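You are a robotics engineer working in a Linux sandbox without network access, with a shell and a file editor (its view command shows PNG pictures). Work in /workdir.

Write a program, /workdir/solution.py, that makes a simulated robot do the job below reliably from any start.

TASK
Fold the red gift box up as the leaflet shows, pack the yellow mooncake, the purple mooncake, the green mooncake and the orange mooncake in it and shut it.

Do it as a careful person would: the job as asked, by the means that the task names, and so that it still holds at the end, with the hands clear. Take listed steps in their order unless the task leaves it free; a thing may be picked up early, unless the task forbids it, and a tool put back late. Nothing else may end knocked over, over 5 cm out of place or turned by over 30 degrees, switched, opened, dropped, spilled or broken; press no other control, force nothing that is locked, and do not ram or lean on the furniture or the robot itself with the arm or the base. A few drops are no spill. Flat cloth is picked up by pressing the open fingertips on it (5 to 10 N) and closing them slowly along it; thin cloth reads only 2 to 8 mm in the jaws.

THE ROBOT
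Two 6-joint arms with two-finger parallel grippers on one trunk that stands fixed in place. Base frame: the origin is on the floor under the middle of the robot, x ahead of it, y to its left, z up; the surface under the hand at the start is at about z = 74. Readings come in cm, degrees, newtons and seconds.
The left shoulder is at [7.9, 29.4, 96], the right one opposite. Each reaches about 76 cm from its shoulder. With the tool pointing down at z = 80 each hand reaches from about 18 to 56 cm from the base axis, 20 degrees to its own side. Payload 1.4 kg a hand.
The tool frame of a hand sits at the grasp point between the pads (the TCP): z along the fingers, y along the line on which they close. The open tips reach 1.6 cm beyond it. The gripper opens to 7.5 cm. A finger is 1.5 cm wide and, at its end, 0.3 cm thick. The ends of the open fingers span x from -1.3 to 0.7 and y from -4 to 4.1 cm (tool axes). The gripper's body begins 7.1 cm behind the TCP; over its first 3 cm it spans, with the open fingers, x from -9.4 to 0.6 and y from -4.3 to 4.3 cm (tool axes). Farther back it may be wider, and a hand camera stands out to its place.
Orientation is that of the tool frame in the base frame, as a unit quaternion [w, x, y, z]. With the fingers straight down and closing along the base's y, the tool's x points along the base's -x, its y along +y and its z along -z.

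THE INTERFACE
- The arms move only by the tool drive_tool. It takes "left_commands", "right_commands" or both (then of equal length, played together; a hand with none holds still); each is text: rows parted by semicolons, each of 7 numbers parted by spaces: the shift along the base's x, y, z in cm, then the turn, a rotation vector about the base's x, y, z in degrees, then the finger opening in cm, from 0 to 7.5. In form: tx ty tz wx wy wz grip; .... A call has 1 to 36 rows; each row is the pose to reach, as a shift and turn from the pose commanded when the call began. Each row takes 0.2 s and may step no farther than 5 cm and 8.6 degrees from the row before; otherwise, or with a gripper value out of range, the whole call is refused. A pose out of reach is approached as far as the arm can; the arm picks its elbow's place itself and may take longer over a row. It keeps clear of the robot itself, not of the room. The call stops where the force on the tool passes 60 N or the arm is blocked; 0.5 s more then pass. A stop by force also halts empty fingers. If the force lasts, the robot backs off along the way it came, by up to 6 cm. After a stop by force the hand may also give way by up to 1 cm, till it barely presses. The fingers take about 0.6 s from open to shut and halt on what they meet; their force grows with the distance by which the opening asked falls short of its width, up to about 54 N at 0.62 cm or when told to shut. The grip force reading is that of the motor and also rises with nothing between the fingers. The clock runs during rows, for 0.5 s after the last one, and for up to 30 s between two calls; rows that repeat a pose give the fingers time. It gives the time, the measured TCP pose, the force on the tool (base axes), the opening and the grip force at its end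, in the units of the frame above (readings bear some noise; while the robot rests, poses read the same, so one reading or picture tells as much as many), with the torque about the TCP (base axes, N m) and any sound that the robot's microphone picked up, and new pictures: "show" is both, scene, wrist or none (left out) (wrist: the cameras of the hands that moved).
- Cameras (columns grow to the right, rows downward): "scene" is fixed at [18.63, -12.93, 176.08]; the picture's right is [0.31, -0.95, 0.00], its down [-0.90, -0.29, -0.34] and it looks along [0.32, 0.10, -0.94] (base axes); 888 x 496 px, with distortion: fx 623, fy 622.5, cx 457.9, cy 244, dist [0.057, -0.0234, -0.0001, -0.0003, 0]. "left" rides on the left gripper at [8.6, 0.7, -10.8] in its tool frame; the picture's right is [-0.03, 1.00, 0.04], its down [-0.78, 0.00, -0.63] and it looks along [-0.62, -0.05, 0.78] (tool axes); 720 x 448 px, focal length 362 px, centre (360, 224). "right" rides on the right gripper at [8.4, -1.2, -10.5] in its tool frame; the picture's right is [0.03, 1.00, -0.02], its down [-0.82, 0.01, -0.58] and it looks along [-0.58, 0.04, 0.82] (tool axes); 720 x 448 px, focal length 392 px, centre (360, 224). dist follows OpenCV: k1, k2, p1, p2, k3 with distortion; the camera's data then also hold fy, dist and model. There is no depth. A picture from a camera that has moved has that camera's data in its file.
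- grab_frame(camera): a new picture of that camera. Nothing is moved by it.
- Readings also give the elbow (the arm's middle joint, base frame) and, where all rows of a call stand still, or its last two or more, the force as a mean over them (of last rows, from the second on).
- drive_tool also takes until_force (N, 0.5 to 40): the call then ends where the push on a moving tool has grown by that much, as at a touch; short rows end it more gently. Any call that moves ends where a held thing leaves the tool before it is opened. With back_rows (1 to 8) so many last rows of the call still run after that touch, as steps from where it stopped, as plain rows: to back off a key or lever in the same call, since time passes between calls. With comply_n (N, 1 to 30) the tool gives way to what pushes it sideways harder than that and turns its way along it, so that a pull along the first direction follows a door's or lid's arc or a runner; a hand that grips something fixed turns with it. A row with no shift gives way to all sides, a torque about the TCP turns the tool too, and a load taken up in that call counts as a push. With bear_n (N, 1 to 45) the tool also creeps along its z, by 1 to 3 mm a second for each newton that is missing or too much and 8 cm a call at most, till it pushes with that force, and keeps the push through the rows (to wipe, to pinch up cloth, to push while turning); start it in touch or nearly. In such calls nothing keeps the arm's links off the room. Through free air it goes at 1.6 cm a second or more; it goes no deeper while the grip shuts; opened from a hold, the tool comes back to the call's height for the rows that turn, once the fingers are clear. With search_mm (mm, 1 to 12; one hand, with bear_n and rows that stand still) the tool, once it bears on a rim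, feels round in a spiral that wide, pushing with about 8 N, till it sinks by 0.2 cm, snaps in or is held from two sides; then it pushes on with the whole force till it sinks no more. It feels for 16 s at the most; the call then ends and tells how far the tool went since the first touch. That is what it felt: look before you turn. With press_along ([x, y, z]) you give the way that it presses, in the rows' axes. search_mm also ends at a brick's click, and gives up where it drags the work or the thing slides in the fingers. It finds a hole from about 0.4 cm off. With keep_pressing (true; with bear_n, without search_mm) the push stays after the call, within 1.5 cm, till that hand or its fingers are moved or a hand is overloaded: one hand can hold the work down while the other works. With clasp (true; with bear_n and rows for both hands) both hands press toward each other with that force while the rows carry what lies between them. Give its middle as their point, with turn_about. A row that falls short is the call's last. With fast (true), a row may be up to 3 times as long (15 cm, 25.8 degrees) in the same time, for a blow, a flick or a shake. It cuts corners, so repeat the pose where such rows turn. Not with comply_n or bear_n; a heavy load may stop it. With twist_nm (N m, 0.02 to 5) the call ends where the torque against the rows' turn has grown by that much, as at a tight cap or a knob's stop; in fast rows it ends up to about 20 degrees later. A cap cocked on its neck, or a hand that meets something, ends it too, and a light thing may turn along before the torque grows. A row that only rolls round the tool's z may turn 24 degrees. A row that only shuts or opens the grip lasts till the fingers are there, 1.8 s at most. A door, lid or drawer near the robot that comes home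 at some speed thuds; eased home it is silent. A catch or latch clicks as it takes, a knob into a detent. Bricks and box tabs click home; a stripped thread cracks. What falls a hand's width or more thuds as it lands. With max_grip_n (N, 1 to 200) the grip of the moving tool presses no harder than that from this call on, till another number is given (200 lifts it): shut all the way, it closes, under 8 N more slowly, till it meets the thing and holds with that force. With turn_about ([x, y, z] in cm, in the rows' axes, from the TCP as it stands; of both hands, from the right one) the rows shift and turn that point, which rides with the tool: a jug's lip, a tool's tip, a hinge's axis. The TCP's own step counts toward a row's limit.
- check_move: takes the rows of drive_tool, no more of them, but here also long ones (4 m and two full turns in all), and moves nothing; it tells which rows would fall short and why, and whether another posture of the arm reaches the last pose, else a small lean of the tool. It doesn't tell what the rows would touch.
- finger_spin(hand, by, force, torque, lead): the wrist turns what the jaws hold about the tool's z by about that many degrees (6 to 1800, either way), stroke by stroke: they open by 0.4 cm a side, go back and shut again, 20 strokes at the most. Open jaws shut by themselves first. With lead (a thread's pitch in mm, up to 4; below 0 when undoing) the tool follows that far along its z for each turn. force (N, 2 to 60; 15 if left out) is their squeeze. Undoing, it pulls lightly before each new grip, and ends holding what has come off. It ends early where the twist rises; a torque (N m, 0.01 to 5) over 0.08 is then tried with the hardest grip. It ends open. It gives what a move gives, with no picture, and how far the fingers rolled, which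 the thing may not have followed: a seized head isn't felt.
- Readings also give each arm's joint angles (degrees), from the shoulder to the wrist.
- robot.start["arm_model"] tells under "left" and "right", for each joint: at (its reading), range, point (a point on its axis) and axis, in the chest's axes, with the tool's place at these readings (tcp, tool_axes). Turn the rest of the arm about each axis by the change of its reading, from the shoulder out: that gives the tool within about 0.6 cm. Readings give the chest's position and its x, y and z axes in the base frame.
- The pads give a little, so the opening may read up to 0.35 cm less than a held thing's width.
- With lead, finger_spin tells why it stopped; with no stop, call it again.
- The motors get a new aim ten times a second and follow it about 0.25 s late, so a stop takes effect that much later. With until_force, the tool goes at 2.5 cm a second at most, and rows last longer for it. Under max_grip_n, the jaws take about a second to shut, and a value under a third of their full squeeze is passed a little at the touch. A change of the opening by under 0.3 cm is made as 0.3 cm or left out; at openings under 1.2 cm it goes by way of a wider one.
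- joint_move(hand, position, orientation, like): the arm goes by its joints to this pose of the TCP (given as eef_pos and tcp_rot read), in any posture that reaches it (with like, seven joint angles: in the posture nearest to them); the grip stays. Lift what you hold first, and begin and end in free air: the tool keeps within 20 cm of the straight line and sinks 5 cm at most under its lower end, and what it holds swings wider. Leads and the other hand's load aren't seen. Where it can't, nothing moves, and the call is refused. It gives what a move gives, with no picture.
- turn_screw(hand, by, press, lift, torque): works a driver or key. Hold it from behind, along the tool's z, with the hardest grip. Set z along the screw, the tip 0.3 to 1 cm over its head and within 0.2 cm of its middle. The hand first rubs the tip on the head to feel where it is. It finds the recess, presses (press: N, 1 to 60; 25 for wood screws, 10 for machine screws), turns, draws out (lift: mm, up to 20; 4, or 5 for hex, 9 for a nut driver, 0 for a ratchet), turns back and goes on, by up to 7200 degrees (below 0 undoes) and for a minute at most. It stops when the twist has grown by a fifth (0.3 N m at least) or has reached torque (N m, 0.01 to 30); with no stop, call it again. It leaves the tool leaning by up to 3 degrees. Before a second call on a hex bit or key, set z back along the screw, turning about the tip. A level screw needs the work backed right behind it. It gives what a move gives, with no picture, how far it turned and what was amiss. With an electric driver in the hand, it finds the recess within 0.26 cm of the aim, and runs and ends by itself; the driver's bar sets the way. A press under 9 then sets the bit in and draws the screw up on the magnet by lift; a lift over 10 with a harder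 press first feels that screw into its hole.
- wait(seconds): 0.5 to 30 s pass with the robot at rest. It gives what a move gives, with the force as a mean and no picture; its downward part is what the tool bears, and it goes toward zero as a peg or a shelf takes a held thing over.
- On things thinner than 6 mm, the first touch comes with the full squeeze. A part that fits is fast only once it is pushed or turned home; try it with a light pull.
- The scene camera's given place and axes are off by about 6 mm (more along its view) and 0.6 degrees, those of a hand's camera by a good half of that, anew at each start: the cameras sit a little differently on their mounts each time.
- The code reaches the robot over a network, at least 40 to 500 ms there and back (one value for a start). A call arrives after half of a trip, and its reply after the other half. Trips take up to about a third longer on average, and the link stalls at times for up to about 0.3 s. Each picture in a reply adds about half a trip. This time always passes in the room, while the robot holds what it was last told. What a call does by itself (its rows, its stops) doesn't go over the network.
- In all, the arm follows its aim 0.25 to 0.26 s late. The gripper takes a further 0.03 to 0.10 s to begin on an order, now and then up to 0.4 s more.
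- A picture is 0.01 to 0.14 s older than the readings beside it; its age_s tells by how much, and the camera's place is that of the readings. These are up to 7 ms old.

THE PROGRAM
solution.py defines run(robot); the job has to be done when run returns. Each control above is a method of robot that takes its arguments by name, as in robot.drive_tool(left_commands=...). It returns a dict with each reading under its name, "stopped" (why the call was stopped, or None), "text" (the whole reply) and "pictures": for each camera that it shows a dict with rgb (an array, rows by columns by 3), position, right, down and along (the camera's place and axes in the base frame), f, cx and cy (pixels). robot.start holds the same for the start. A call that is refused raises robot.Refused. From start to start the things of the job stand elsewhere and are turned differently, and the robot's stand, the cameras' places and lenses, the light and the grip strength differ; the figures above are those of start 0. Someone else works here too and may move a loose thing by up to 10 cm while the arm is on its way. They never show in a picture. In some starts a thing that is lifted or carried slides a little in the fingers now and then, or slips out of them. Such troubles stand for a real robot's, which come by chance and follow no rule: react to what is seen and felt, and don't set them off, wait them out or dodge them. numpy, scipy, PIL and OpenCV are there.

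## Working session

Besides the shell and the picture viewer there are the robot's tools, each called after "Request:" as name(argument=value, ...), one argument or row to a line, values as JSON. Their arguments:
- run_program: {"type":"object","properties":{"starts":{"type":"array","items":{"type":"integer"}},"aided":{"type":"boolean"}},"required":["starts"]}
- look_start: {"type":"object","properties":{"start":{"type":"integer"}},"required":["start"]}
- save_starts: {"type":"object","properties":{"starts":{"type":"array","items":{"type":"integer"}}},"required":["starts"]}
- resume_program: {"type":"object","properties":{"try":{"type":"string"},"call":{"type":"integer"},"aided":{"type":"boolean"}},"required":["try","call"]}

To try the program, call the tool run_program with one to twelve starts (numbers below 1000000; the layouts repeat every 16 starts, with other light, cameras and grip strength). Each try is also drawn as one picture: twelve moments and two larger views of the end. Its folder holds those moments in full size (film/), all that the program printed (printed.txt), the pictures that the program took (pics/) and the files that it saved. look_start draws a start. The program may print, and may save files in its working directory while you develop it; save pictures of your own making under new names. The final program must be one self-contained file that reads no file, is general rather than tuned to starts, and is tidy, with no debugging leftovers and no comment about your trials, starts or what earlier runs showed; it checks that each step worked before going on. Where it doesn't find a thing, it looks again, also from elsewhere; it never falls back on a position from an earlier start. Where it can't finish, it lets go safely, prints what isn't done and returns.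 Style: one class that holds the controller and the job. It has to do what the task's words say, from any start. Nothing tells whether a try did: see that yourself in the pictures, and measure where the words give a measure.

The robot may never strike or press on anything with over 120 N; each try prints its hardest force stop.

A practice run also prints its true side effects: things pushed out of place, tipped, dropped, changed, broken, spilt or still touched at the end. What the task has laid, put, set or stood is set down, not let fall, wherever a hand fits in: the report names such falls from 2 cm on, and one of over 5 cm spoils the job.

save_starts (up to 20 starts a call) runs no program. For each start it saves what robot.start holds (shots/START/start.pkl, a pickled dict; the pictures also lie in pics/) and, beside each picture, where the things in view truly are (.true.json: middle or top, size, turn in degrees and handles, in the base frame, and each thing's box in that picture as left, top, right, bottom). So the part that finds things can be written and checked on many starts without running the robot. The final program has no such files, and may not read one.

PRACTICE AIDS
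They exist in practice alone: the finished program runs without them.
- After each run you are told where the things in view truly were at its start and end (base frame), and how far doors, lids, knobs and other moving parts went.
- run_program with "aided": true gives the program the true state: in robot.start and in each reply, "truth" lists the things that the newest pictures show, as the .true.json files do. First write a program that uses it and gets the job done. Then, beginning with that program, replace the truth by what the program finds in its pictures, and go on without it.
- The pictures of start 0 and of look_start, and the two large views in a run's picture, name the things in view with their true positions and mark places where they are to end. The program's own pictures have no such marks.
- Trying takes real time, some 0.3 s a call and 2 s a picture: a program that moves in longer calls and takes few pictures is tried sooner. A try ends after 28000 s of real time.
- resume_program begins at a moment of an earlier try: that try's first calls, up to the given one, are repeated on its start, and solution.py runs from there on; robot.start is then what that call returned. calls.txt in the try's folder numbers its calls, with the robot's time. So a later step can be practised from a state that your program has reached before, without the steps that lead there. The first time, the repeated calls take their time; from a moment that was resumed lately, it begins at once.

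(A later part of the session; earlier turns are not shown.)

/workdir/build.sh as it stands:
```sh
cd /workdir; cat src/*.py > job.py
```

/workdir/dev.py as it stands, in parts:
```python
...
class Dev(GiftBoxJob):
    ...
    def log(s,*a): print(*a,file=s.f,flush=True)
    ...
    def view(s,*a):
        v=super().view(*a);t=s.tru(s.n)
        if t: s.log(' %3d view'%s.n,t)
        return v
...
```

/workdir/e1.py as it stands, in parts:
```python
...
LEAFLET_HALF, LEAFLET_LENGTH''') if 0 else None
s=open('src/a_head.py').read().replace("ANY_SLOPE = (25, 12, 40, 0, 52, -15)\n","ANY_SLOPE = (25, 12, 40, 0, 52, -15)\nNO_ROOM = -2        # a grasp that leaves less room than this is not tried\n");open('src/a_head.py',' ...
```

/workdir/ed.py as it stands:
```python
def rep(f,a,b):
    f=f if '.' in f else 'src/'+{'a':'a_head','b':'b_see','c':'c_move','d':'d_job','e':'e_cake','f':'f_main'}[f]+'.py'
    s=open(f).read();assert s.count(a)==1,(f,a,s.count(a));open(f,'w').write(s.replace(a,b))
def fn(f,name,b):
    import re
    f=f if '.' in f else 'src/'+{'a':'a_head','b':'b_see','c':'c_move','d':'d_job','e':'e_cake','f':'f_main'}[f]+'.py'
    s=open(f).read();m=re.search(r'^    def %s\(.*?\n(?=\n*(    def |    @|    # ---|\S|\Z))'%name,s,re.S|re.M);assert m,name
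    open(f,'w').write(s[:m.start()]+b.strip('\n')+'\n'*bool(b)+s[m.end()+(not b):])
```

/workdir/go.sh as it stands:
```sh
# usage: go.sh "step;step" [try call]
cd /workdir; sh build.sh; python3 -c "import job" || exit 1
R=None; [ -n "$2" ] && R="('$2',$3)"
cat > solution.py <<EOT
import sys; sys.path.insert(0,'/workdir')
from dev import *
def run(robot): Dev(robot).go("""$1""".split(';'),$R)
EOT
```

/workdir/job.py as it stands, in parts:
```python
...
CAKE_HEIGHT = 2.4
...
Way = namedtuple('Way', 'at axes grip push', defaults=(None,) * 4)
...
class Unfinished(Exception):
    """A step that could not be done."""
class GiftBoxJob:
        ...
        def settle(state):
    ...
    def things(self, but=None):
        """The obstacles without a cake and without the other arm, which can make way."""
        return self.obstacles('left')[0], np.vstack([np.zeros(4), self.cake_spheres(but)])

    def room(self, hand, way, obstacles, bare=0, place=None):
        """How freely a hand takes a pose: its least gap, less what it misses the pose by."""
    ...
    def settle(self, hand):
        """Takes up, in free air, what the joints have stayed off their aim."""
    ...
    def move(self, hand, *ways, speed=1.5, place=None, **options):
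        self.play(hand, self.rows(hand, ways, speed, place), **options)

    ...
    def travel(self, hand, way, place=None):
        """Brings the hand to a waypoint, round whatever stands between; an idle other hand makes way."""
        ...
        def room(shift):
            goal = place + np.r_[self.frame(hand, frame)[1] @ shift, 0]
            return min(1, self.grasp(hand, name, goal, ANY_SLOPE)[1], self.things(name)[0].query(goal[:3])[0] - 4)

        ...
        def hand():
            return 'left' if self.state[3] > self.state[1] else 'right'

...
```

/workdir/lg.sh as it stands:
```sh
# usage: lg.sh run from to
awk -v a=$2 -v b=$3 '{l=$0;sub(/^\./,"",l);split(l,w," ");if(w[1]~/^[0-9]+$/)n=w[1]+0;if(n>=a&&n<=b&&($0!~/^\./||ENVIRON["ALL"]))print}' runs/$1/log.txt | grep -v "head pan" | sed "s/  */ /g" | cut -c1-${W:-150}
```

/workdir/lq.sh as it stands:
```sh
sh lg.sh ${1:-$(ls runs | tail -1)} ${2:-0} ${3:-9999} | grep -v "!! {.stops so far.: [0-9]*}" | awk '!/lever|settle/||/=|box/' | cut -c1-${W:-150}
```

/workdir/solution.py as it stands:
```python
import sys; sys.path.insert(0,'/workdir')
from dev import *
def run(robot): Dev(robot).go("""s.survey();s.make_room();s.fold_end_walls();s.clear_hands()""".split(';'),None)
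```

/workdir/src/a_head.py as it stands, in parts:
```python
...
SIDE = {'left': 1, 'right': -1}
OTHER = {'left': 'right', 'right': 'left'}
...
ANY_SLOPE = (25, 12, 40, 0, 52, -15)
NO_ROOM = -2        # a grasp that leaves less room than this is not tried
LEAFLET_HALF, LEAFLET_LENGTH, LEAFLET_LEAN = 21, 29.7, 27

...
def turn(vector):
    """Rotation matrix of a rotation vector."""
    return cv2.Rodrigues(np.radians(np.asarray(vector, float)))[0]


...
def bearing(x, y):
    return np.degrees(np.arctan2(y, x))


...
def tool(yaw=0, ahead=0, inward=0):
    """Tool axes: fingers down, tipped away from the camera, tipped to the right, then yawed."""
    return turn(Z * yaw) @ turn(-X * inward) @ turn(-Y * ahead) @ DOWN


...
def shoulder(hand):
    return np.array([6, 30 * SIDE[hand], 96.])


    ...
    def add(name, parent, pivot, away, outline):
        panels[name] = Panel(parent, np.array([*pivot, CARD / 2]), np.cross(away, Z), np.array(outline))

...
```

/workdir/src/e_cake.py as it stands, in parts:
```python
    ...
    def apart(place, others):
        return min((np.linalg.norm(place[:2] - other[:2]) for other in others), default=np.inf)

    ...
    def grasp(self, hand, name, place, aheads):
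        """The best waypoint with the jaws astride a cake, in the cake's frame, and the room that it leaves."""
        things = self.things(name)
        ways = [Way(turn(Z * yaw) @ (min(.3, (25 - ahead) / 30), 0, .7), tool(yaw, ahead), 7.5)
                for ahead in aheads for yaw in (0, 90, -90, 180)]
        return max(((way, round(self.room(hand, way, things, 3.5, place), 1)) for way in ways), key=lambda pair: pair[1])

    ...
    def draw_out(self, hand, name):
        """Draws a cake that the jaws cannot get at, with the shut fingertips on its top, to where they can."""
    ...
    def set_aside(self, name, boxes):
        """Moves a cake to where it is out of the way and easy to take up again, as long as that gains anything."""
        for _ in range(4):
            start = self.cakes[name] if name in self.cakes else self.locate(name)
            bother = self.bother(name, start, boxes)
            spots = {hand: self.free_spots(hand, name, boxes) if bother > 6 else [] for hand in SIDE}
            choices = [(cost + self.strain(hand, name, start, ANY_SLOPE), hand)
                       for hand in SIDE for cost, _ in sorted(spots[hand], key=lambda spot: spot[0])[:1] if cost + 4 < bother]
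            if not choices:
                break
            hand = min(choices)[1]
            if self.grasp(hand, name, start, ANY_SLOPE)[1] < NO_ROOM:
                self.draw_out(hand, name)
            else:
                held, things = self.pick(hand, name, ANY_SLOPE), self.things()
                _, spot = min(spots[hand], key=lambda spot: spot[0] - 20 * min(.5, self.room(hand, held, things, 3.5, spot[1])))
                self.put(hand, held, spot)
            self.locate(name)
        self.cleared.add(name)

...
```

```bash
cd /workdir; W=170 sh lq.sh 163_start311 74 150 | grep -v " tap " | head -70; echo; W=170 sh lq.sh 163_start314 185 225 | head -50
```

```text
 78 MEAS gre d1.2 0.71 err 1.7,-0.7 y-1 sz0.4 h84
 79 pick l 23.0,-19.9,3.6 e 0.0,-0.0,-0.0 w7.5 g0.0 
 80 pick l 23.3,-20.3,2.0 e 0.3,-0.4,0.9 w7.5 g0.1 table:0.1 
 81 nip l 23.4,-20.2,1.5 e 0.4,-0.3,0.4 w6.5 arm:0.0 table:0.1 
 88 TAPS l 5.90 6.352:6.29/0.1 6.260:6.20/0.2 6.160:6.11/0.4 6.060:6.01/0.0 5.960:5.89/0.2 5.860:5.83/1.3 5.760:5.80/3.6
 89 pick l 23.0,-19.8,4.7 e -0.0,0.1,-0.3 w5.8 g3.9 arm:-0.3 gre(69.8 4.8 78.9 -15 t1)
 90 travel l 10.4,38.1,4.2 e -1.0,-0.2,-1.0 w5.8 gre(38.1 54.5 78.9 37 t1)
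 95 put l 11.1,38.2,1.3 e -0.3,-0.0,-0.3 w5.8 table:-0.2 gre(38.7 54.9 76.1 38 t0)
 97 put l 11.6,38.5,1.2 e 0.2,0.3,0.3 w5.8 table:-0.9 gre(39.1 55.3 76.0 38 t0)
 98 put l 11.7,38.5,1.2 e 0.3,0.3,0.4 w6.7 table:-0.9 
 99 put l 12.0,38.5,6.9 e 0.7,0.3,0.7 w6.7 table:-0.0 
 100 put l 11.9,38.5,6.7 e 0.5,0.2,0.5 w7.5 
 102 MEAS gre d0.7 0.74 err 0.6,0.3 y-1 sz0.0 h105
-- move the orange mooncake aside 102 
 104 MEAS ora d0.7 0.70 err 0.5,-0.0 y-0 sz0.0 h18
 109 MEAS ora d0.5 0.68 err 0.7,0.2 y-0 sz0.1 h16
 110 pick l 17.8,23.8,3.6 e 0.2,-0.2,0.2 w7.5 g0.1 
 115 pick l 17.8,24.0,0.9 e 0.2,-0.0,0.0 w7.5 g0.0 arm:0.4 
 116 nip l 17.6,24.0,0.6 e 0.0,0.0,-0.3 w6.5 arm:-0.1 
 123 TAPS l 5.85 6.304:6.29/0.1 6.260:6.20/0.0 6.160:6.08/0.0 6.060:5.98/0.0 5.960:5.89/0.1 5.860:5.83/1.6 5.760:5.80/3.8
 124 pick l 17.6,24.0,4.7 e -0.1,-0.0,-0.2 w5.8 g3.9 arm:-0.4 ora(49.5 43.7 79.9 20 t1)
 125 travel l 21.0,31.7,4.2 e -0.3,0.2,-0.3 w5.8 ora(50.1 52.2 79.4 26 t0)
 128 put l 21.3,31.5,0.9 e 0.0,0.0,-0.0 w5.8 table:-0.1 ora(50.4 52.1 76.2 27 t0)
 129 put l 21.4,31.5,0.7 e 0.1,-0.0,0.5 w5.8 table:-0.9 
 130 put l 21.5,31.6,0.8 e 0.2,0.1,0.6 w6.7 table:-0.9 
 131 put l 21.6,31.5,5.7 e 0.3,0.0,0.3 w6.7 table:0.0 
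 132 put l 21.4,31.5,5.7 e 0.1,0.0,0.2 w7.5 
 134 MEAS ora d0.5 0.70 err 0.7,0.2 y-1 sz0.1 h18
-- move the purple mooncake aside 134 
 136 MEAS pur d0.4 0.71 err 0.3,-0.2 y1 sz0.1 h280
 140 MEAS pur d0.3 0.74 err 0.2,-0.3 y0 sz0.1 h279
 141 pick r -4.6,37.1,3.4 e 0.1,-0.2,0.0 w7.5 g0.1 
 146 pick r -4.6,37.3,0.8 e 0.0,-0.0,0.0 w7.5 g0.1 arm:0.4 
 147 nip r -4.4,37.4,0.8 e 0.2,0.1,0.1 w6.3 arm:-0.1 

 201 lever l 20.4,9.2,1.9 e 0.4,-0.8,-0.6 w5.2 LIM3 llw=45
 203 lever l 19.6,11.2,0.9 e -0.4,0.5,-0.7 w5.3 LIM3 llw=26
 204 lever l 20.2,11.3,2.4 e 0.2,0.6,0.9 w7.5 llw=23
 208 OBS ls 0.97 0.2,0.7,0.0,0.3 llw=24 0.3s
 212 lift_back l 19.2,10.1,1.3 e 0.0,-0.0,-0.1 w2.3 llw=28
 213 squeeze l 19.2,10.2,1.1 e 0.0,0.1,-0.2 w0.2 llw=42
 214 lift_back l 17.0,10.2,7.0 e -0.1,0.0,-0.3 w0.2 bw=24 lid=3
 215 lift_back l 12.3,10.2,11.4 e -0.0,0.0,-0.2 w0.2 bw=53
 216 lift_back l 5.8,10.2,13.0 e -0.3,-0.0,-0.0 w0.3 LIM4 box(39.5 -1.9 74.6 27 t0) bw=84 lid=-2
 218 lift_back l 10.6,15.1,13.5 e -0.1,0.1,0.2 w3.0 LIM4 bw=40 llw=23
 221 OBS ls 0.92 0.1,0.6,0.0,0.1 bw=40 llw=25 0.4s
 222 let_go r -2.8,3.5,7.5 e 0.4,-0.1,0.4 w2.6 box(39.3 -1.6 74.6 26 t0)
-- slide the box into reach 222 
 223 travel r -20.8,26.3,22.6 e -0.1,0.2,0.0 w7.5 lid=0
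 225 take_flap l 14.0,11.2,8.2 e 0.1,-0.1,0.2 w4.0 
```

```bash
cd /workdir && sed -n 1,60p src/b_see.py; . ./st.sh; sh go.sh "s.adrift=set(SIDE);s.regain('left');s.regain('right');s.robot.start['pictures']={c:s.robot.grab_frame(camera=c)['pictures'][c] for c in ('scene','left','right')};$S1;s.clear_hands()"
```

```text
View = namedtuple('View', 'camera picture motors red shade free')
Square = namedtuple('Square', 'score place size hue')


class Unfinished(Exception):
    """A step that could not be done."""


class GiftBoxJob:
    """The controller of both arms and the job that they do."""

    def __init__(self, robot):
        self.robot = robot
        self.reading = robot.start
        self.state = np.zeros(len(FIRST_SPREAD))
        self.state[2] = TABLE
        self.doubt = np.diag(FIRST_SPREAD ** 2)
        self.commanded = {hand: self.read_tcp(hand) for hand in SIDE}
        self.aim = {hand: self.motors(hand) for hand in SIDE}
        self.grip = dict.fromkeys(SIDE, 7.5)
        self.push = {hand: np.zeros(3) for hand in SIDE}
        self.contact = {hand: np.zeros(3) for hand in SIDE}     # where the hand bears its downward push
        self.drag = {hand: np.zeros(6) for hand in SIDE}
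        self.trim = {hand: np.zeros(6) for hand in SIDE}
        self.adrift = set()
        self.idle = set(SIDE)
        self.holding = set()
        self.red_level = {}
        self.red_hue = {}
        self.leaflet = None
        self.table_front = None
        self.cake_size = 5.5
        self.sizes_seen = []
        self.cakes = {}
        self.cleared = set()
        self.packed = set()
        self.carried = {}
        self.first = 'left'
        self.clicks = 0
        self.locked = set()
        self.lid_home = False

    # ------------------------------------------------------------------------ readings

    def take(self, reading):
        self.reading = reading
        self.clicks += (reading.get('heard') or '').count('click')

    def read_tcp(self, hand):
        w, x, y, z = self.reading[hand + '_tcp_rot']
        return np.array(self.reading[hand + '_eef_pos']), Rotation.from_quat([x, y, z, w]).as_matrix()

    def motors(self, hand):
        q, k = self.reading[hand + '_joint angles'], SIDE[hand]
        return np.array([-k * q[0], q[1], q[3] - 90, q[4] - 90, k * (q[5] - 90), k * q[6]])

    def width(self, hand):
        return self.reading[hand + '_width']

    def angle(self, panel):
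```

Request:
resume_program(
  try="162_start311",
  call=147,
  aided=true,
)

```text
start 311: the program ran to its end; ended at 613 s after 176 calls; force stops 0; side effects: none; picture: runs/164_start311/film.png
truly, at the start (base frame, cm): red gift box middle [41.7, 15.5, 75.0], turned -70.0 degrees; yellow mooncake middle [61.6, 51.1, 76.0], turned 44.0 degrees; red gift box inside top [42.0, 15.7, 75.2], turned -70.0 degrees; purple mooncake middle [50.2, -21.0, 76.0], turned -5.0 degrees; green mooncake middle [70.4, 4.7, 76.0], turned -14.0 degrees; orange mooncake middle [49.6, 43.8, 76.0], turned 20.0 degrees; red gift box left inner wall middle [34.7, 34.2, 75.0], turned to 0.0 degrees (shut 90.0, open 0.0); red gift box left wall top middle [35.9, 31.0, 75.0], turned to 0.0 degrees (shut 90.0, open 0.0); red gift box left front ear middle [28.5, 23.8, 75.0], turned to -0.0 degrees (shut 90.0, open 0.0); red gift box left outer wall middle [37.1, 27.7, 75.0], turned to 0.0 degrees (shut 90.0, open 0.0); red gift box left back ear middle [46.2, 30.4, 75.0], turned to 0.0 degrees (shut 90.0, open 0.0); red gift box right front ear middle [37.1, 0.7, 75.0], turned to -0.0 degrees (shut 90.0, open 0.0)
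truly, at the end (base frame, cm): red gift box middle [41.7, 15.5, 75.0], turned -70.0 degrees; yellow mooncake middle [30.9, 63.4, 76.0], turned 53.0 degrees; red gift box inside top [42.0, 15.7, 75.2], turned -70.0 degrees; purple mooncake middle [50.0, -34.5, 76.0], turned -6.0 degrees; green mooncake middle [75.0, 2.6, 76.0], turned -12.0 degrees; orange mooncake middle [39.4, 54.9, 76.0], turned 38.0 degrees; red gift box left inner wall middle [34.7, 34.2, 75.0], turned to 0.0 degrees (shut 90.0, open 0.0); red gift box left wall top middle [35.9, 31.0, 75.0], turned to 0.0 degrees (shut 90.0, open 0.0); red gift box left outer wall middle [37.1, 27.7, 75.0], turned to 0.0 degrees (shut 90.0, open 0.0); red gift box left front ear middle [28.5, 23.8, 75.0], turned to -0.0 degrees (shut 90.0, open 0.0); red gift box left back ear middle [46.2, 30.4, 75.0], turned to 0.0 degrees (shut 90.0, open 0.0); red gift box front wall middle [32.7, 12.2, 75.0], turned to 0.0 degrees (shut 90.0, open 0.0); red gift box left lid wing middle [55.7, 32.6, 75.0], turned to 0.0 degrees (shut 90.0, open 0.0); red gift box back wall middle [50.6, 18.9, 75.0], turned to -0.0 degrees (shut 90.0, open 0.0); red gift box lid middle [59.4, 22.2, 75.0], turned to -0.0 degrees (shut 90.0, open 0.0); red gift box right outer wall middle [46.2, 3.4, 75.0], turned to 0.0 degrees (shut 90.0, open 0.0)
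truly, parts that move: red gift box left inner wall turns from 90 (shut) to 0 (open) degrees: 0 at the start, 0 to 0 on the way, 0 at the end; red gift box left wall top turns from 90 (shut) to 0 (open) degrees: 0 at the start, 0 to 0 on the way, 0 at the end; red gift box left front ear turns from 90 (shut) to 0 (open) degrees: -0 at the start, -0 to -0 on the way, -0 at the end; red gift box left outer wall turns from 90 (shut) to 0 (open) degrees: 0 at the start, 0 to 0 on the way, 0 at the end; red gift box left back ear turns from 90 (shut) to 0 (open) degrees: 0 at the start, 0 to 0 on the way, 0 at the end; red gift box right front ear turns from 90 (shut) to 0 (open) degrees: -0 at the start, -0 to -0 on the way, -0 at the end; red gift box right inner wall turns from 90 (shut) to 0 (open) degrees: 0 at the start, 0 to 0 on the way, 0 at the end; red gift box right wall top turns from 90 (shut) to 0 (open) degrees: 0 at the start, 0 to 0 on the way, 0 at the end
```

```bash
cd /workdir; R=$(ls -d runs/164* | head -1); W=170 sh lq.sh ${R#runs/} 25 250 | grep -v " tap \| put \| travel " | head -70
```

```text
 25 OBS r 0.90 0.3,-0.2,0.0,-0.0 0.0s
 29 OBS s 0.97 0.3,-0.2,-0.1,-0.0 0.0s
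== s.make_room() from call 29 t 331.9
 32 MEAS pur d0.5 0.71 err 0.4,-0.3 y0 sz0.1 h283
 35 MEAS gre d0.7 0.72 err 2.1,-1.1 y-2 sz0.4 h80
 38 MEAS yel d0.7 0.61 err 0.7,1.0 y-1 sz0.2 h36
 41 MEAS ora d0.5 0.70 err 0.7,0.1 y-1 sz0.0 h18
-- move the yellow mooncake aside 41 
-- move the green mooncake aside 41 
 47 draw_out l 22.4,-19.8,3.2 e 0.2,-0.2,0.8 w0.0 LIM3 
 48 draw_out l 22.6,-19.9,7.8 e 0.4,-0.3,1.4 w0.0 
 50 MEAS gre d5.4 NONE
 52 MEAS gre d5.4 NONE
 57 MEAS gre d1.8 0.69 err 1.7,-1.3 y-2 sz0.3 h83
 63 draw_out l 21.7,-19.2,2.4 e 0.1,0.2,-0.0 w0.0 gre(75.4 2.4 76.0 -13 t0)
 64 draw_out l 22.2,-19.7,7.7 e 0.6,-0.3,1.3 w0.0 
 66 MEAS gre d5.8 NONE
 68 MEAS gre d5.8 NONE
 73 MEAS gre d1.7 0.68 err 1.7,-1.0 y-5 sz0.3 h79
 79 draw_out l 21.7,-18.9,2.5 e 0.1,0.1,0.1 w0.0 gre(75.1 2.6 76.0 -12 t0)
 80 draw_out l 22.1,-19.2,7.5 e 0.5,-0.2,1.1 w0.0 
 82 MEAS gre d5.7 NONE
 84 MEAS gre d5.7 NONE
 89 MEAS gre d3.2 0.63 err 0.5,-0.9 y-2 sz-0.1 h89
 95 draw_out l 19.2,-22.3,2.1 e -0.0,0.2,-0.3 w0.0 
 96 draw_out l 19.5,-22.5,7.1 e 0.3,-0.0,0.7 w0.0 
 98 MEAS gre d7.5 NONE
 100 MEAS gre d7.5 NONE
 106 MEAS gre d1.0 0.68 err 1.7,-1.0 y-6 sz0.2 h75
-- move the orange mooncake aside 106 
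 108 MEAS ora d0.7 0.69 err 0.8,0.2 y-1 sz0.1 h18
 113 MEAS ora d0.8 0.69 err 0.9,0.4 y-0 sz0.2 h17
 114 pick l 17.9,24.4,3.6 e 0.3,0.0,0.1 w7.5 g0.0 
 119 pick l 17.6,24.5,1.0 e -0.0,0.1,0.0 w7.5 g0.0 arm:0.3 
 120 nip l 17.7,24.5,0.9 e 0.1,0.1,-0.0 w6.3 arm:-0.2 
 127 TAPS l 5.89 6.343:6.32/0.4 6.290:6.23/0.6 6.190:6.11/0.4 6.090:6.01/0.7 5.990:5.92/0.0 5.890:5.83/0.8 5.790:5.80/3.6
 128 pick l 17.4,24.4,4.9 e -0.2,0.1,-0.0 w5.8 g3.7 arm:-0.3 ora(49.2 43.9 79.9 21 t1)
 139 MEAS ora d0.7 0.70 err 0.8,0.6 y-1 sz0.1 h18
-- move the purple mooncake aside 139 
 141 MEAS pur d0.5 0.71 err 0.4,-0.3 y1 sz0.1 h283
 146 MEAS pur d0.5 0.74 err 0.3,-0.5 y0 sz0.1 h284
 147 pick r -4.4,37.5,3.4 e 0.2,0.1,0.1 w7.5 g0.0 
 151 pick r -4.6,37.5,0.7 e -0.1,0.1,0.0 w7.5 g0.0 arm:0.4 
 152 nip r -4.5,37.6,0.7 e 0.1,0.1,0.0 w6.3 arm:-0.1 
 159 TAPS r 5.90 6.349:6.29/0.1 6.260:6.20/0.0 6.160:6.11/0.1 6.060:6.01/0.1 5.960:5.89/0.0 5.860:5.83/1.0 5.760:5.80/4.1
 160 pick r -4.6,37.5,4.6 e -0.1,0.1,-0.1 w5.8 g4.4 arm:-0.4 pur(50.0 -21.1 79.7 -5 t0)
 172 MEAS pur d0.3 0.74 err 0.5,-0.6 y-0 sz0.2 h282
== s.clear_hands() from call 172 t 605.3
END 176 t613 box(41.7 15.5 75.0 20 t0) yel(30.9 63.4 76.0 53 t0) pur(50.0 -34.5 76.0 -6 t0) gre(75.0 2.6 76.0 -12 t0) ora(39.4 54.9 76.0 38 t0)
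```

```bash
cd /workdir && head -3 runs/164_start311/calls.txt; tail -1 runs/164_start311/calls.txt; cat >> dev.py <<'E'
def _stroke(s,ahead,roll,F,x=0,L=3):
    h='left';s.view('scene');e=s.T['green mooncake'];p=np.r_[e['centre'][:2],s.state[2]]+(.5,-.3,0)
    fr=np.r_[p,bearing(*(p-shoulder(h))[:2])];w=Way(np.array([x,0,CAKE_HEIGHT]),tool(0,ahead)@turn(Z*roll),0)
    s.log('-- stroke',ahead,roll,F,e['size'])
    s.travel(h,w._replace(at=w.at+3*Z),fr);s.settle(h)
    s.move(h,w,Way(),place=fr,speed=.4);s.move(h,Way(push=-F*Z),Way(),place=fr)
    for k in (1,2,3):
        s.move(h,Way(w.at-k*L/3*X),place=fr,speed=.4);s.log('   f',s.reading[h+'_wrist_force'])
    s.move(h,Way(push=0*Z),Way(w.at-L*X+4*Z),place=fr)
Dev.stroke=_stroke
E
sh go.sh "s.stroke(66,75,3);s.stroke(58,50,3);s.stroke(52,0,3,-1.5);s.stroke(52,0,4.5,-1.5);s.stroke(66,75,4.5);s.stroke(66,-75,4.5)" 164_start311 41
```

```text
1 3.3 s drive_tool
2 7.6 s drive_tool
3 8.0 s grab_frame
323 613.1 s drive_tool
```

Request:
resume_program(
  try="164_start311",
  call=188,
  aided=true,
)

```text
start 311: the program ran to its end; ended at 478 s after 73 calls; force stops 0; side effects: none; picture: runs/165_start311/film.png
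truly, at the start (base frame, cm): red gift box middle [41.7, 15.5, 75.0], turned -70.0 degrees; yellow mooncake middle [61.6, 51.1, 76.0], turned 44.0 degrees; red gift box inside top [42.0, 15.7, 75.2], turned -70.0 degrees; purple mooncake middle [50.2, -21.0, 76.0], turned -5.0 degrees; green mooncake middle [70.4, 4.7, 76.0], turned -14.0 degrees; orange mooncake middle [49.6, 43.8, 76.0], turned 20.0 degrees; red gift box left inner wall middle [34.7, 34.2, 75.0], turned to 0.0 degrees (shut 90.0, open 0.0); red gift box left wall top middle [35.9, 31.0, 75.0], turned to 0.0 degrees (shut 90.0, open 0.0); red gift box left front ear middle [28.5, 23.8, 75.0], turned to -0.0 degrees (shut 90.0, open 0.0); red gift box left outer wall middle [37.1, 27.7, 75.0], turned to 0.0 degrees (shut 90.0, open 0.0); red gift box left back ear middle [46.2, 30.4, 75.0], turned to 0.0 degrees (shut 90.0, open 0.0); red gift box right front ear middle [37.1, 0.7, 75.0], turned to -0.0 degrees (shut 90.0, open 0.0)
truly, at the end (base frame, cm): red gift box middle [39.2, 17.0, 75.0], turned -71.0 degrees; yellow mooncake middle [30.9, 63.4, 76.0], turned 53.0 degrees; red gift box inside top [39.6, 17.1, 75.2], turned -71.0 degrees; purple mooncake middle [50.2, -21.0, 76.0], turned -5.0 degrees; green mooncake middle [75.4, 2.4, 76.0], turned -14.0 degrees; orange mooncake middle [49.6, 43.8, 76.0], turned 20.0 degrees; red gift box right lid wing middle [60.9, 12.8, 75.0], turned to -0.1 degrees (shut 90.0, open 0.0); red gift box right back ear middle [52.2, 8.4, 75.0], turned to 0.0 degrees (shut 90.0, open 0.0); red gift box right inner wall middle [45.8, -1.9, 75.0], turned to 0.0 degrees (shut 90.0, open 0.0); red gift box tuck flap middle [65.6, 26.2, 75.0], turned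 to -0.0 degrees (shut 90.0, open 0.0); red gift box lid middle [57.1, 23.2, 75.0], turned to 0.1 degrees (shut 90.0, open 0.0); red gift box right wall top middle [44.6, 1.4, 75.0], turned to 0.0 degrees (shut 90.0, open 0.0); leaflet middle [86.1, 28.9, 88.1], turned -75.0 degrees; red gift box right front ear middle [34.4, 2.2, 75.0], turned to 0.0 degrees (shut 90.0, open 0.0); red gift box right outer wall middle [43.5, 4.7, 75.0], turned to 0.0 degrees (shut 90.0, open 0.0); red gift box back wall middle [48.2, 20.1, 75.0], turned to -0.0 degrees (shut 90.0, open 0.0)
truly, parts that move: red gift box left inner wall turns from 90 (shut) to 0 (open) degrees: 0 at the start, 0 to 0 on the way, 0 at the end; red gift box left wall top turns from 90 (shut) to 0 (open) degrees: 0 at the start, 0 to 0 on the way, 0 at the end; red gift box left front ear turns from 90 (shut) to 0 (open) degrees: -0 at the start, -0 to -0 on the way, -0 at the end; red gift box left outer wall turns from 90 (shut) to 0 (open) degrees: 0 at the start, 0 to 0 on the way, 0 at the end; red gift box left back ear turns from 90 (shut) to 0 (open) degrees: 0 at the start, 0 to 0 on the way, 0 at the end; red gift box right front ear turns from 90 (shut) to 0 (open) degrees: -0 at the start, -0 to -0 on the way, 0 at the end; red gift box front wall turns from 90 (shut) to 0 (open) degrees: 0 at the start, 0 to 0 on the way, 0 at the end; red gift box left lid wing turns from 90 (shut) to 0 (open) degrees: 0 at the start, 0 to 0 on the way, 0 at the end
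```

```bash
cd /workdir; grep -v "settle\|travel\|^==" runs/165_start311/log.txt | cut -c1-150 | head -90
```

```text
-- stroke 66 75 3 [5.8, 5.8, 2.3]
  49 _stroke l 27.9,-24.4,2.8 e 0.2,-0.1,0.4 w0.0  arm:-0.3 
  50 _stroke l 27.9,-24.4,2.7 e 0.2,-0.1,0.3 w0.0  arm:-0.3 
  51 _stroke l 27.1,-23.7,2.9 e 0.2,-0.1,0.5 w0.0  arm:-0.2 
   f [6.2, -2.9, -0.4]
  52 _stroke l 26.3,-23.0,2.9 e 0.1,-0.1,0.5 w0.0  arm:0.4 
   f [6.6, -3.6, -0.5]
  53 _stroke l 25.5,-22.4,2.9 e 0.0,-0.1,0.5 w0.0   
   f [6.7, -3.3, 0.4]
  54 _stroke l 25.7,-22.5,7.7 e 0.3,-0.2,1.3 w0.0   
-- stroke 58 50 3 [5.8, 5.8, 2.3]
  61 _stroke l 27.7,-24.3,3.3 e 0.1,-0.2,0.9 w0.0  arm:-0.4 LIM3 
  62 _stroke l 27.7,-24.3,3.0 e 0.2,-0.1,0.6 w0.0  arm:-0.4 LIM3 
  63 _stroke l 27.0,-23.7,3.1 e 0.2,-0.1,0.7 w0.0  arm:-0.2 
   f [6.2, -3.8, 0.0]
  64 _stroke l 26.5,-23.2,3.1 e 0.4,-0.3,0.7 w0.0  arm:0.5 
   f [6.9, -3.8, 0.3]
  65 _stroke l 25.7,-22.5,3.2 e 0.4,-0.3,0.8 w0.0   
   f [7.0, -2.1, -0.3]
  66 _stroke l 25.9,-22.7,8.0 e 0.5,-0.4,1.6 w0.0   
-- stroke 52 0 3 [5.8, 5.8, 2.3]
  73 _stroke l 26.9,-23.3,3.0 e 0.6,-0.3,0.6 w0.0  table:-1.0 LIM3 
  74 _stroke l 27.0,-23.4,3.0 e 0.6,-0.3,0.6 w0.0  table:-1.0 LIM3 
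  75 _stroke l 26.3,-22.8,3.2 e 0.6,-0.4,0.8 w0.0  table:-1.0 
   f [6.4, -3.0, 2.5]
  76 _stroke l 25.7,-22.2,3.1 e 0.8,-0.4,0.7 w0.0  table:-1.0 
   f [7.1, -2.6, 1.2]
  77 _stroke l 24.6,-21.1,2.3 e 0.4,-0.0,-0.1 w0.0  table:-1.0 box(40.7 16.1 75.0 20 t0)
   f [7.9, -3.4, 2.4]
  78 _stroke l 24.5,-21.2,5.8 e 0.4,-0.1,-0.6 w0.0  table:-1.0 
-- stroke 52 0 4.5 [5.8, 5.8, 2.3]
  85 _stroke l 26.7,-23.3,3.2 e 0.4,-0.2,0.8 w0.0  table:-1.0 LIM3 
  86 _stroke l 26.8,-23.4,2.9 e 0.5,-0.4,0.5 w0.0  table:-1.0 LIM3 
  87 _stroke l 26.0,-22.5,3.1 e 0.3,-0.1,0.7 w0.0  table:-1.0 
   f [5.6, -1.7, 3.1]
  88 _stroke l 24.7,-21.4,1.9 e -0.2,0.4,-0.5 w0.0  table:-1.0 box(40.2 16.4 75.0 20 t0)
   f [6.9, -2.6, 3.1]
  89 _stroke l 23.8,-20.5,1.5 e -0.4,0.6,-0.9 w0.0  table:-1.0 box(39.2 17.0 75.0 19 t0)
   f [7.3, -3.4, 3.3]
  90 _stroke l 24.0,-20.7,5.7 e -0.2,0.4,-0.7 w0.0  table:-1.0 
-- stroke 66 75 4.5 [5.8, 5.8, 2.3]
  97 _stroke l 27.6,-24.3,3.0 e 0.1,-0.2,0.6 w0.0  arm:-0.3 
  98 _stroke l 27.6,-24.1,2.6 e 0.1,-0.0,0.2 w0.0  arm:-0.3 
  99 _stroke l 26.8,-23.4,2.8 e 0.0,0.0,0.4 w0.0  arm:-0.1 gre(75.5 2.4 76.0 -14 t0)
   f [7.6, -3.5, 1.4]
 100 _stroke l 26.1,-22.7,2.9 e 0.1,0.1,0.5 w0.0   
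   f [7.0, -2.7, 0.7]
 101 _stroke l 25.3,-22.0,2.8 e -0.0,0.1,0.4 w0.0   
   f [6.3, -1.8, 1.2]
 102 _stroke l 25.6,-22.2,7.8 e 0.3,-0.1,1.4 w0.0   
-- stroke 66 -75 4.5 [5.8, 5.8, 2.3]
 109 _stroke l 27.6,-24.0,3.0 e 0.2,0.0,0.6 w0.0  arm:-0.3 
 110 _stroke l 27.8,-24.0,2.7 e 0.3,-0.0,0.3 w0.0  arm:-0.3 
 111 _stroke l 27.0,-23.4,2.9 e 0.2,-0.1,0.5 w0.0  arm:-0.1 
   f [8.0, -1.2, 1.0]
 112 _stroke l 26.1,-22.8,2.9 e 0.1,-0.1,0.5 w0.0   
   f [5.8, -1.4, 0.6]
 113 _stroke l 25.3,-22.2,2.9 e 0.1,-0.2,0.5 w0.0   
   f [7.2, -2.4, 1.4]
 114 _stroke l 25.5,-22.4,7.8 e 0.3,-0.4,1.4 w0.0   
END 114 t477 box(39.2 17.0 75.0 19 t0) yel(30.9 63.4 76.0 53 t0) pur(50.2 -21.0 76.0 -5 t0) gre(75.4 2.4 76.0 -14 t0) ora(49.6 43.8 76.0 20 t0)
```

```bash
cd /workdir && cat >> dev.py <<'E'
def _sweep(s,ahead,roll,arc=9,x=.5):
    h='left';s.view('scene');e=s.T['green mooncake'];p=np.r_[e['centre'][:2],s.state[2]]+(.5,-.3,0)
    out=(p-shoulder(h))[:2];fr=np.r_[shoulder(h)[:2],p[2],bearing(*out)];r=np.linalg.norm(out)+x
    W=[Way(turn(-Z*a)@(r,0,1.3),tool(-a,ahead)@turn(Z*roll),0) for a in np.linspace(-4,arc-2.5,6)]
    s.log('-- sweep',ahead,roll,W[0].axes[:,0],[round(s.room(h,w,s.things('green'),3.5,fr),1) for w in W])
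    s.travel(h,W[0]._replace(at=W[0].at+4*Z),fr);s.settle(h)
    for w in W: s.move(h,w,place=fr,speed=.5)
    s.move(h,Way(W[-1].at+Y+4*Z),place=fr)
Dev.sweep_=_sweep
E
python3 -c "
from job import *
print(tool(0,64)@turn(Z*90)@X)"
sh go.sh "s.stroke(66,75,7,0,2);s.sweep_(64,90 if (tool(0,64)@turn(Z*90)@X)[1]<0 else -90)" 164_start311 41
```

```text
[-2.68424911e-17  1.00000000e+00 -5.50352626e-17]
```

Request:
resume_program(
  try="164_start311",
  call=188,
  aided=true,
)

```text
start 311: the program ran to its end; ended at 408 s after 26 calls; force stops 0; side effects: none; picture: runs/166_start311/film.png
truly, at the start (base frame, cm): red gift box middle [41.7, 15.5, 75.0], turned -70.0 degrees; yellow mooncake middle [61.6, 51.1, 76.0], turned 44.0 degrees; red gift box inside top [42.0, 15.7, 75.2], turned -70.0 degrees; purple mooncake middle [50.2, -21.0, 76.0], turned -5.0 degrees; green mooncake middle [70.4, 4.7, 76.0], turned -14.0 degrees; orange mooncake middle [49.6, 43.8, 76.0], turned 20.0 degrees; red gift box left inner wall middle [34.7, 34.2, 75.0], turned to 0.0 degrees (shut 90.0, open 0.0); red gift box left wall top middle [35.9, 31.0, 75.0], turned to 0.0 degrees (shut 90.0, open 0.0); red gift box left front ear middle [28.5, 23.8, 75.0], turned to -0.0 degrees (shut 90.0, open 0.0); red gift box left outer wall middle [37.1, 27.7, 75.0], turned to 0.0 degrees (shut 90.0, open 0.0); red gift box left back ear middle [46.2, 30.4, 75.0], turned to 0.0 degrees (shut 90.0, open 0.0); red gift box right front ear middle [37.1, 0.7, 75.0], turned to -0.0 degrees (shut 90.0, open 0.0)
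truly, at the end (base frame, cm): red gift box middle [41.7, 15.5, 75.0], turned -70.0 degrees; yellow mooncake middle [30.9, 63.4, 76.0], turned 53.0 degrees; red gift box inside top [42.0, 15.7, 75.2], turned -70.0 degrees; purple mooncake middle [50.2, -21.0, 76.0], turned -5.0 degrees; green mooncake middle [72.5, -8.0, 76.0], turned -20.0 degrees; orange mooncake middle [49.6, 43.8, 76.0], turned 20.0 degrees; red gift box right lid wing middle [63.4, 11.8, 75.0], turned to 0.0 degrees (shut 90.0, open 0.0); red gift box right back ear middle [54.8, 7.2, 75.0], turned to 0.0 degrees (shut 90.0, open 0.0); red gift box right inner wall middle [48.6, -3.1, 75.0], turned to 0.0 degrees (shut 90.0, open 0.0); red gift box right wall top middle [47.4, 0.1, 75.0], turned to 0.0 degrees (shut 90.0, open 0.0); red gift box right front ear middle [37.1, 0.7, 75.0], turned to -0.0 degrees (shut 90.0, open 0.0); red gift box right outer wall middle [46.2, 3.4, 75.0], turned to 0.0 degrees (shut 90.0, open 0.0); red gift box lid middle [59.4, 22.2, 75.0], turned to -0.0 degrees (shut 90.0, open 0.0); red gift box tuck flap middle [67.9, 25.3, 75.0], turned to -0.0 degrees (shut 90.0, open 0.0); red gift box back wall middle [50.6, 18.9, 75.0], turned to -0.0 degrees (shut 90.0, open 0.0); leaflet middle [86.1, 28.9, 88.1], turned -75.0 degrees
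truly, parts that move: red gift box left inner wall turns from 90 (shut) to 0 (open) degrees: 0 at the start, 0 to 0 on the way, 0 at the end; red gift box left wall top turns from 90 (shut) to 0 (open) degrees: 0 at the start, 0 to 0 on the way, 0 at the end; red gift box left front ear turns from 90 (shut) to 0 (open) degrees: -0 at the start, -0 to -0 on the way, -0 at the end; red gift box left outer wall turns from 90 (shut) to 0 (open) degrees: 0 at the start, 0 to 0 on the way, 0 at the end; red gift box left back ear turns from 90 (shut) to 0 (open) degrees: 0 at the start, 0 to 0 on the way, 0 at the end; red gift box right front ear turns from 90 (shut) to 0 (open) degrees: -0 at the start, -0 to -0 on the way, -0 at the end; red gift box left lid wing turns from 90 (shut) to 0 (open) degrees: 0 at the start, 0 to 0 on the way, 0 at the end; red gift box right inner wall turns from 90 (shut) to 0 (open) degrees: 0 at the start, 0 to 0 on the way, 0 at the end
```

```bash
cd /workdir; grep -v "settle\|travel\|^==" runs/166_start311/log.txt | cut -c1-150 | head -90
```

```text
-- stroke 66 75 7 [5.8, 5.8, 2.3]
  49 _stroke l 27.7,-24.5,2.9 e 0.0,-0.2,0.5 w0.0  arm:-0.3 
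  50 _stroke l 27.6,-24.5,2.4 e -0.1,-0.2,0.0 w0.0  arm:-0.3 
  51 _stroke l 27.1,-23.9,2.6 e -0.0,-0.1,0.2 w0.0  arm:-0.2 
   f [6.8, -3.1, 4.0]
  52 _stroke l 26.6,-23.5,2.6 e -0.1,-0.1,0.2 w0.0  arm:0.2 
   f [7.2, -4.4, 3.9]
  53 _stroke l 26.0,-22.9,2.6 e -0.1,-0.0,0.2 w0.0   
   f [6.0, -2.9, 3.2]
  54 _stroke l 26.3,-23.2,7.3 e 0.2,-0.3,0.9 w0.0   
-- sweep 64 -90 [ 0.1 -1.  -0. ] [np.float64(0.0), np.float64(0.3), np.float64(0.3), np.float64(0.3), np.float64(0.4), np.float64(0.4)]
  61 _sweep l 31.6,-20.2,1.5 e 0.2,0.3,0.2 w0.0   LIM3 
  62 _sweep l 30.2,-22.2,1.2 e 0.5,0.5,-0.1 w0.0  arm:-0.8 LIM3 
  63 _sweep l 29.3,-23.7,2.1 e 1.5,1.0,0.7 w0.0  arm:-1.2 LIM3 gre(75.5 0.7 76.0 -17 t0)
  64 _sweep l 27.0,-26.3,1.8 e 1.0,0.5,0.5 w0.0  arm:-1.5 LIM3 gre(74.5 -2.6 76.0 -19 t0)
  65 _sweep l 25.0,-27.9,1.0 e 1.0,0.9,-0.3 w0.0  arm:-0.9 LIM3 gre(73.6 -5.1 76.0 -19 t0)
  66 _sweep l 23.1,-29.6,0.7 e 1.2,1.1,-0.6 w0.0   LIM3 gre(72.7 -7.3 76.0 -20 t0)
  67 _sweep l 23.1,-30.3,7.1 e 0.5,-0.4,1.8 w0.0   gre(72.5 -8.0 76.0 -20 t0)
END 67 t407 box(41.7 15.5 75.0 20 t0) yel(30.9 63.4 76.0 53 t0) pur(50.2 -21.0 76.0 -5 t0) gre(72.5 -8.0 76.0 -20 t0) ora(49.6 43.8 76.0 20 t0)
```

```bash
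cd /workdir && cat > e2.py <<'E'
from ed import *
fn('e','draw_out','''    def shove(self, hand, name):
        """Pushes a cake that lies too far out for the jaws sideways, with the arm outstretched, toward the other hand."""
        def swung(angle):
            spin = -SIDE[hand] * angle
            return np.r_[frame[:3] + turn(Z * spin) @ out, place[3] + spin]

        place = self.cakes[name]
        out = (place[:3] - shoulder(hand)) * (1, 1, 0)
        frame = np.r_[place[:3] - out, bearing(*out[:2])]
        swing = max(range(8, 25, 2), key=lambda angle: min(-.5, self.grasp(OTHER[hand], name, swung(angle), ANY_SLOPE)[1]))
        ways = [Way(turn(-Z * angle) @ (min(np.linalg.norm(out), FAR + 6), 0, 1.3), tool(-angle, 64) @ turn(-Z * 90), 0)
                for angle in range(-4, swing, 2)]
        if min(self.room(hand, way, self.things(name), 3.5, frame) for way in ways) < NO_ROOM:
            raise Unfinished(f'the {name} mooncake is out of reach')
        self.travel(hand, ways[0]._replace(at=ways[0].at + 4 * Z), frame)
        self.settle(hand)
        self.move(hand, *ways, ways[-2], Way(ways[-2].at + 4 * Z), place=frame, speed=.5)
        self.cakes[name] = swung(swing)
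        self.idle.add(hand)
''')
rep('e','''            if self.grasp(hand, name, start, ANY_SLOPE)[1] < NO_ROOM:
                self.draw_out(hand, name)''','''            if self.apart(start, [shoulder(hand)]) > FAR and self.grasp(hand, name, start, ANY_SLOPE)[1] < NO_ROOM:
                self.shove(hand, name)''')
s=open('src/a_head.py').read().replace("NO_ROOM = -2        # a grasp that leaves less room than this is not tried\n","NO_ROOM = -2        # a pose that leaves less room than this is not tried\nFAR = 70            # from the shoulder's axis: where the jaws' reach ends\n");open('src/a_head.py','w').write(s)
E
PYTHONPATH=. python3 e2.py; grep -n "def shove" -B2 -A24 src/e_cake.py | tail -8; sh go.sh "s.set_aside('green',(s.state[:4].copy(),s.bench()))" 164_start311 41
```

```text
237-        self.cakes[name] = swung(swing)
238-        self.idle.add(hand)
239-
240-    def bother(self, name, place, boxes):
241-        """How much a cake at this place is in the way, and how hard it is to take up for packing."""
242-        return 4 * self.intrusion(place, boxes) + max(self.strain(self.nearer_hand(place), name, place, [ahead]) for ahead in SLOPES)
243-
244-    @staticmethod
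```

Request:
resume_program(
  try="164_start311",
  call=188,
  aided=true,
)

```text
start 311: the program ran to its end; ended at 465 s after 52 calls; force stops 0; side effects: none; picture: runs/167_start311/film.png
truly, at the start (base frame, cm): red gift box middle [41.7, 15.5, 75.0], turned -70.0 degrees; yellow mooncake middle [61.6, 51.1, 76.0], turned 44.0 degrees; red gift box inside top [42.0, 15.7, 75.2], turned -70.0 degrees; purple mooncake middle [50.2, -21.0, 76.0], turned -5.0 degrees; green mooncake middle [70.4, 4.7, 76.0], turned -14.0 degrees; orange mooncake middle [49.6, 43.8, 76.0], turned 20.0 degrees; red gift box left inner wall middle [34.7, 34.2, 75.0], turned to 0.0 degrees (shut 90.0, open 0.0); red gift box left wall top middle [35.9, 31.0, 75.0], turned to 0.0 degrees (shut 90.0, open 0.0); red gift box left front ear middle [28.5, 23.8, 75.0], turned to -0.0 degrees (shut 90.0, open 0.0); red gift box left outer wall middle [37.1, 27.7, 75.0], turned to 0.0 degrees (shut 90.0, open 0.0); red gift box left back ear middle [46.2, 30.4, 75.0], turned to 0.0 degrees (shut 90.0, open 0.0); red gift box right front ear middle [37.1, 0.7, 75.0], turned to -0.0 degrees (shut 90.0, open 0.0)
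truly, at the end (base frame, cm): red gift box middle [41.7, 15.5, 75.0], turned -70.0 degrees; yellow mooncake middle [30.9, 63.4, 76.0], turned 53.0 degrees; red gift box inside top [42.0, 15.7, 75.2], turned -70.0 degrees; purple mooncake middle [50.2, -21.0, 76.0], turned -5.0 degrees; green mooncake middle [49.8, -34.4, 76.0], turned -6.0 degrees; orange mooncake middle [49.6, 43.8, 76.0], turned 20.0 degrees; red gift box left inner wall middle [34.7, 34.2, 75.0], turned to 0.0 degrees (shut 90.0, open 0.0); red gift box left wall top middle [35.9, 31.0, 75.0], turned to 0.0 degrees (shut 90.0, open 0.0); red gift box left outer wall middle [37.1, 27.7, 75.0], turned to 0.0 degrees (shut 90.0, open 0.0); red gift box left front ear middle [28.5, 23.8, 75.0], turned to -0.0 degrees (shut 90.0, open 0.0); red gift box left back ear middle [46.2, 30.4, 75.0], turned to 0.0 degrees (shut 90.0, open 0.0); red gift box front wall middle [32.7, 12.2, 75.0], turned to 0.0 degrees (shut 90.0, open 0.0); red gift box right inner wall middle [48.6, -3.1, 75.0], turned to 0.0 degrees (shut 90.0, open 0.0); red gift box left lid wing middle [55.7, 32.6, 75.0], turned to 0.0 degrees (shut 90.0, open 0.0); red gift box back wall middle [50.6, 18.9, 75.0], turned to -0.0 degrees (shut 90.0, open 0.0); red gift box right wall top middle [47.4, 0.1, 75.0], turned to 0.0 degrees (shut 90.0, open 0.0)
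truly, parts that move: red gift box left inner wall turns from 90 (shut) to 0 (open) degrees: 0 at the start, 0 to 0 on the way, 0 at the end; red gift box left wall top turns from 90 (shut) to 0 (open) degrees: 0 at the start, 0 to 0 on the way, 0 at the end; red gift box left front ear turns from 90 (shut) to 0 (open) degrees: -0 at the start, -0 to -0 on the way, -0 at the end; red gift box left outer wall turns from 90 (shut) to 0 (open) degrees: 0 at the start, 0 to 0 on the way, 0 at the end; red gift box left back ear turns from 90 (shut) to 0 (open) degrees: 0 at the start, 0 to 0 on the way, 0 at the end; red gift box right front ear turns from 90 (shut) to 0 (open) degrees: -0 at the start, -0 to -0 on the way, -0 at the end; red gift box left lid wing turns from 90 (shut) to 0 (open) degrees: 0 at the start, 0 to 0 on the way, 0 at the end; red gift box right inner wall turns from 90 (shut) to 0 (open) degrees: 0 at the start, 0 to 0 on the way, 0 at the end
```

```bash
cd /workdir; grep -v "settle\|^\.\|^==" runs/167_start311/log.txt | cut -c1-150 | head -70
```

```text
  49 shove l 20.2,-32.0,5.5 e 0.0,-0.0,0.2 w0.0  arm:-1.4 LIM3 gre(71.1 -12.3 76.0 -10 t0)
  52 MEAS gre d1.2 0.71 err 0.9,0.2 y0 sz0.2 h97
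  54 MEAS gre d0.9 0.67 err 2.1,2.0 y3 sz0.4 h79
  59 MEAS gre d2.9 0.66 err 1.8,-1.2 y-0 sz0.4 h80
  65 MEAS gre d1.5 0.70 err 0.3,-0.7 y0 sz0.0 h84
  66 pick r 17.7,36.1,3.4 e 0.2,-0.2,-0.1 w7.5 g0.0   
  71 pick r 17.5,36.5,1.2 e -0.0,0.2,0.3 w7.5 g0.0  arm:-0.7 table:-0.0 
  72 nip r 17.7,36.4,1.2 e 0.2,0.1,0.3 w6.5  arm:-0.9 table:-0.0 
  79 TAPS r 5.92 6.370:6.29/0.1 6.260:6.20/0.0 6.160:6.11/0.0 6.060:6.01/0.1 5.960:5.89/0.8 5.860:5.83/0.6 5.760:5.80/3.9
  80 pick r 17.2,36.7,4.7 e -0.3,0.4,-0.2 w5.8 g3.9  arm:-1.1 gre(70.8 -12.7 79.4 -9 t0)
  81 travel r -11.0,49.2,4.1 e -0.7,-0.2,-0.7 w5.8   gre(48.8 -34.3 79.1 -6 t0)
  86 put r -10.5,49.5,1.1 e -0.2,0.1,-0.2 w5.8  table:-0.5 gre(49.5 -34.3 76.1 -6 t1)
  88 put r -10.1,49.4,0.8 e 0.2,0.0,0.3 w5.8  table:-1.2 gre(49.8 -34.4 76.0 -6 t0)
  89 put r -10.0,49.5,0.8 e 0.2,0.1,0.3 w6.7  table:-1.2 
  90 put r -9.5,49.8,6.8 e 0.8,0.4,1.0 w6.7  table:-0.4 
  91 put r -9.7,49.7,6.5 e 0.6,0.3,0.8 w7.5   
  93 MEAS gre d0.4 0.72 err 0.4,-0.5 y0 sz0.1 h102
END 93 t463 box(41.7 15.5 75.0 20 t0) yel(30.9 63.4 76.0 53 t0) pur(50.2 -21.0 76.0 -5 t0) gre(49.8 -34.4 76.0 -6 t0) ora(49.6 43.8 76.0 20 t0)
```

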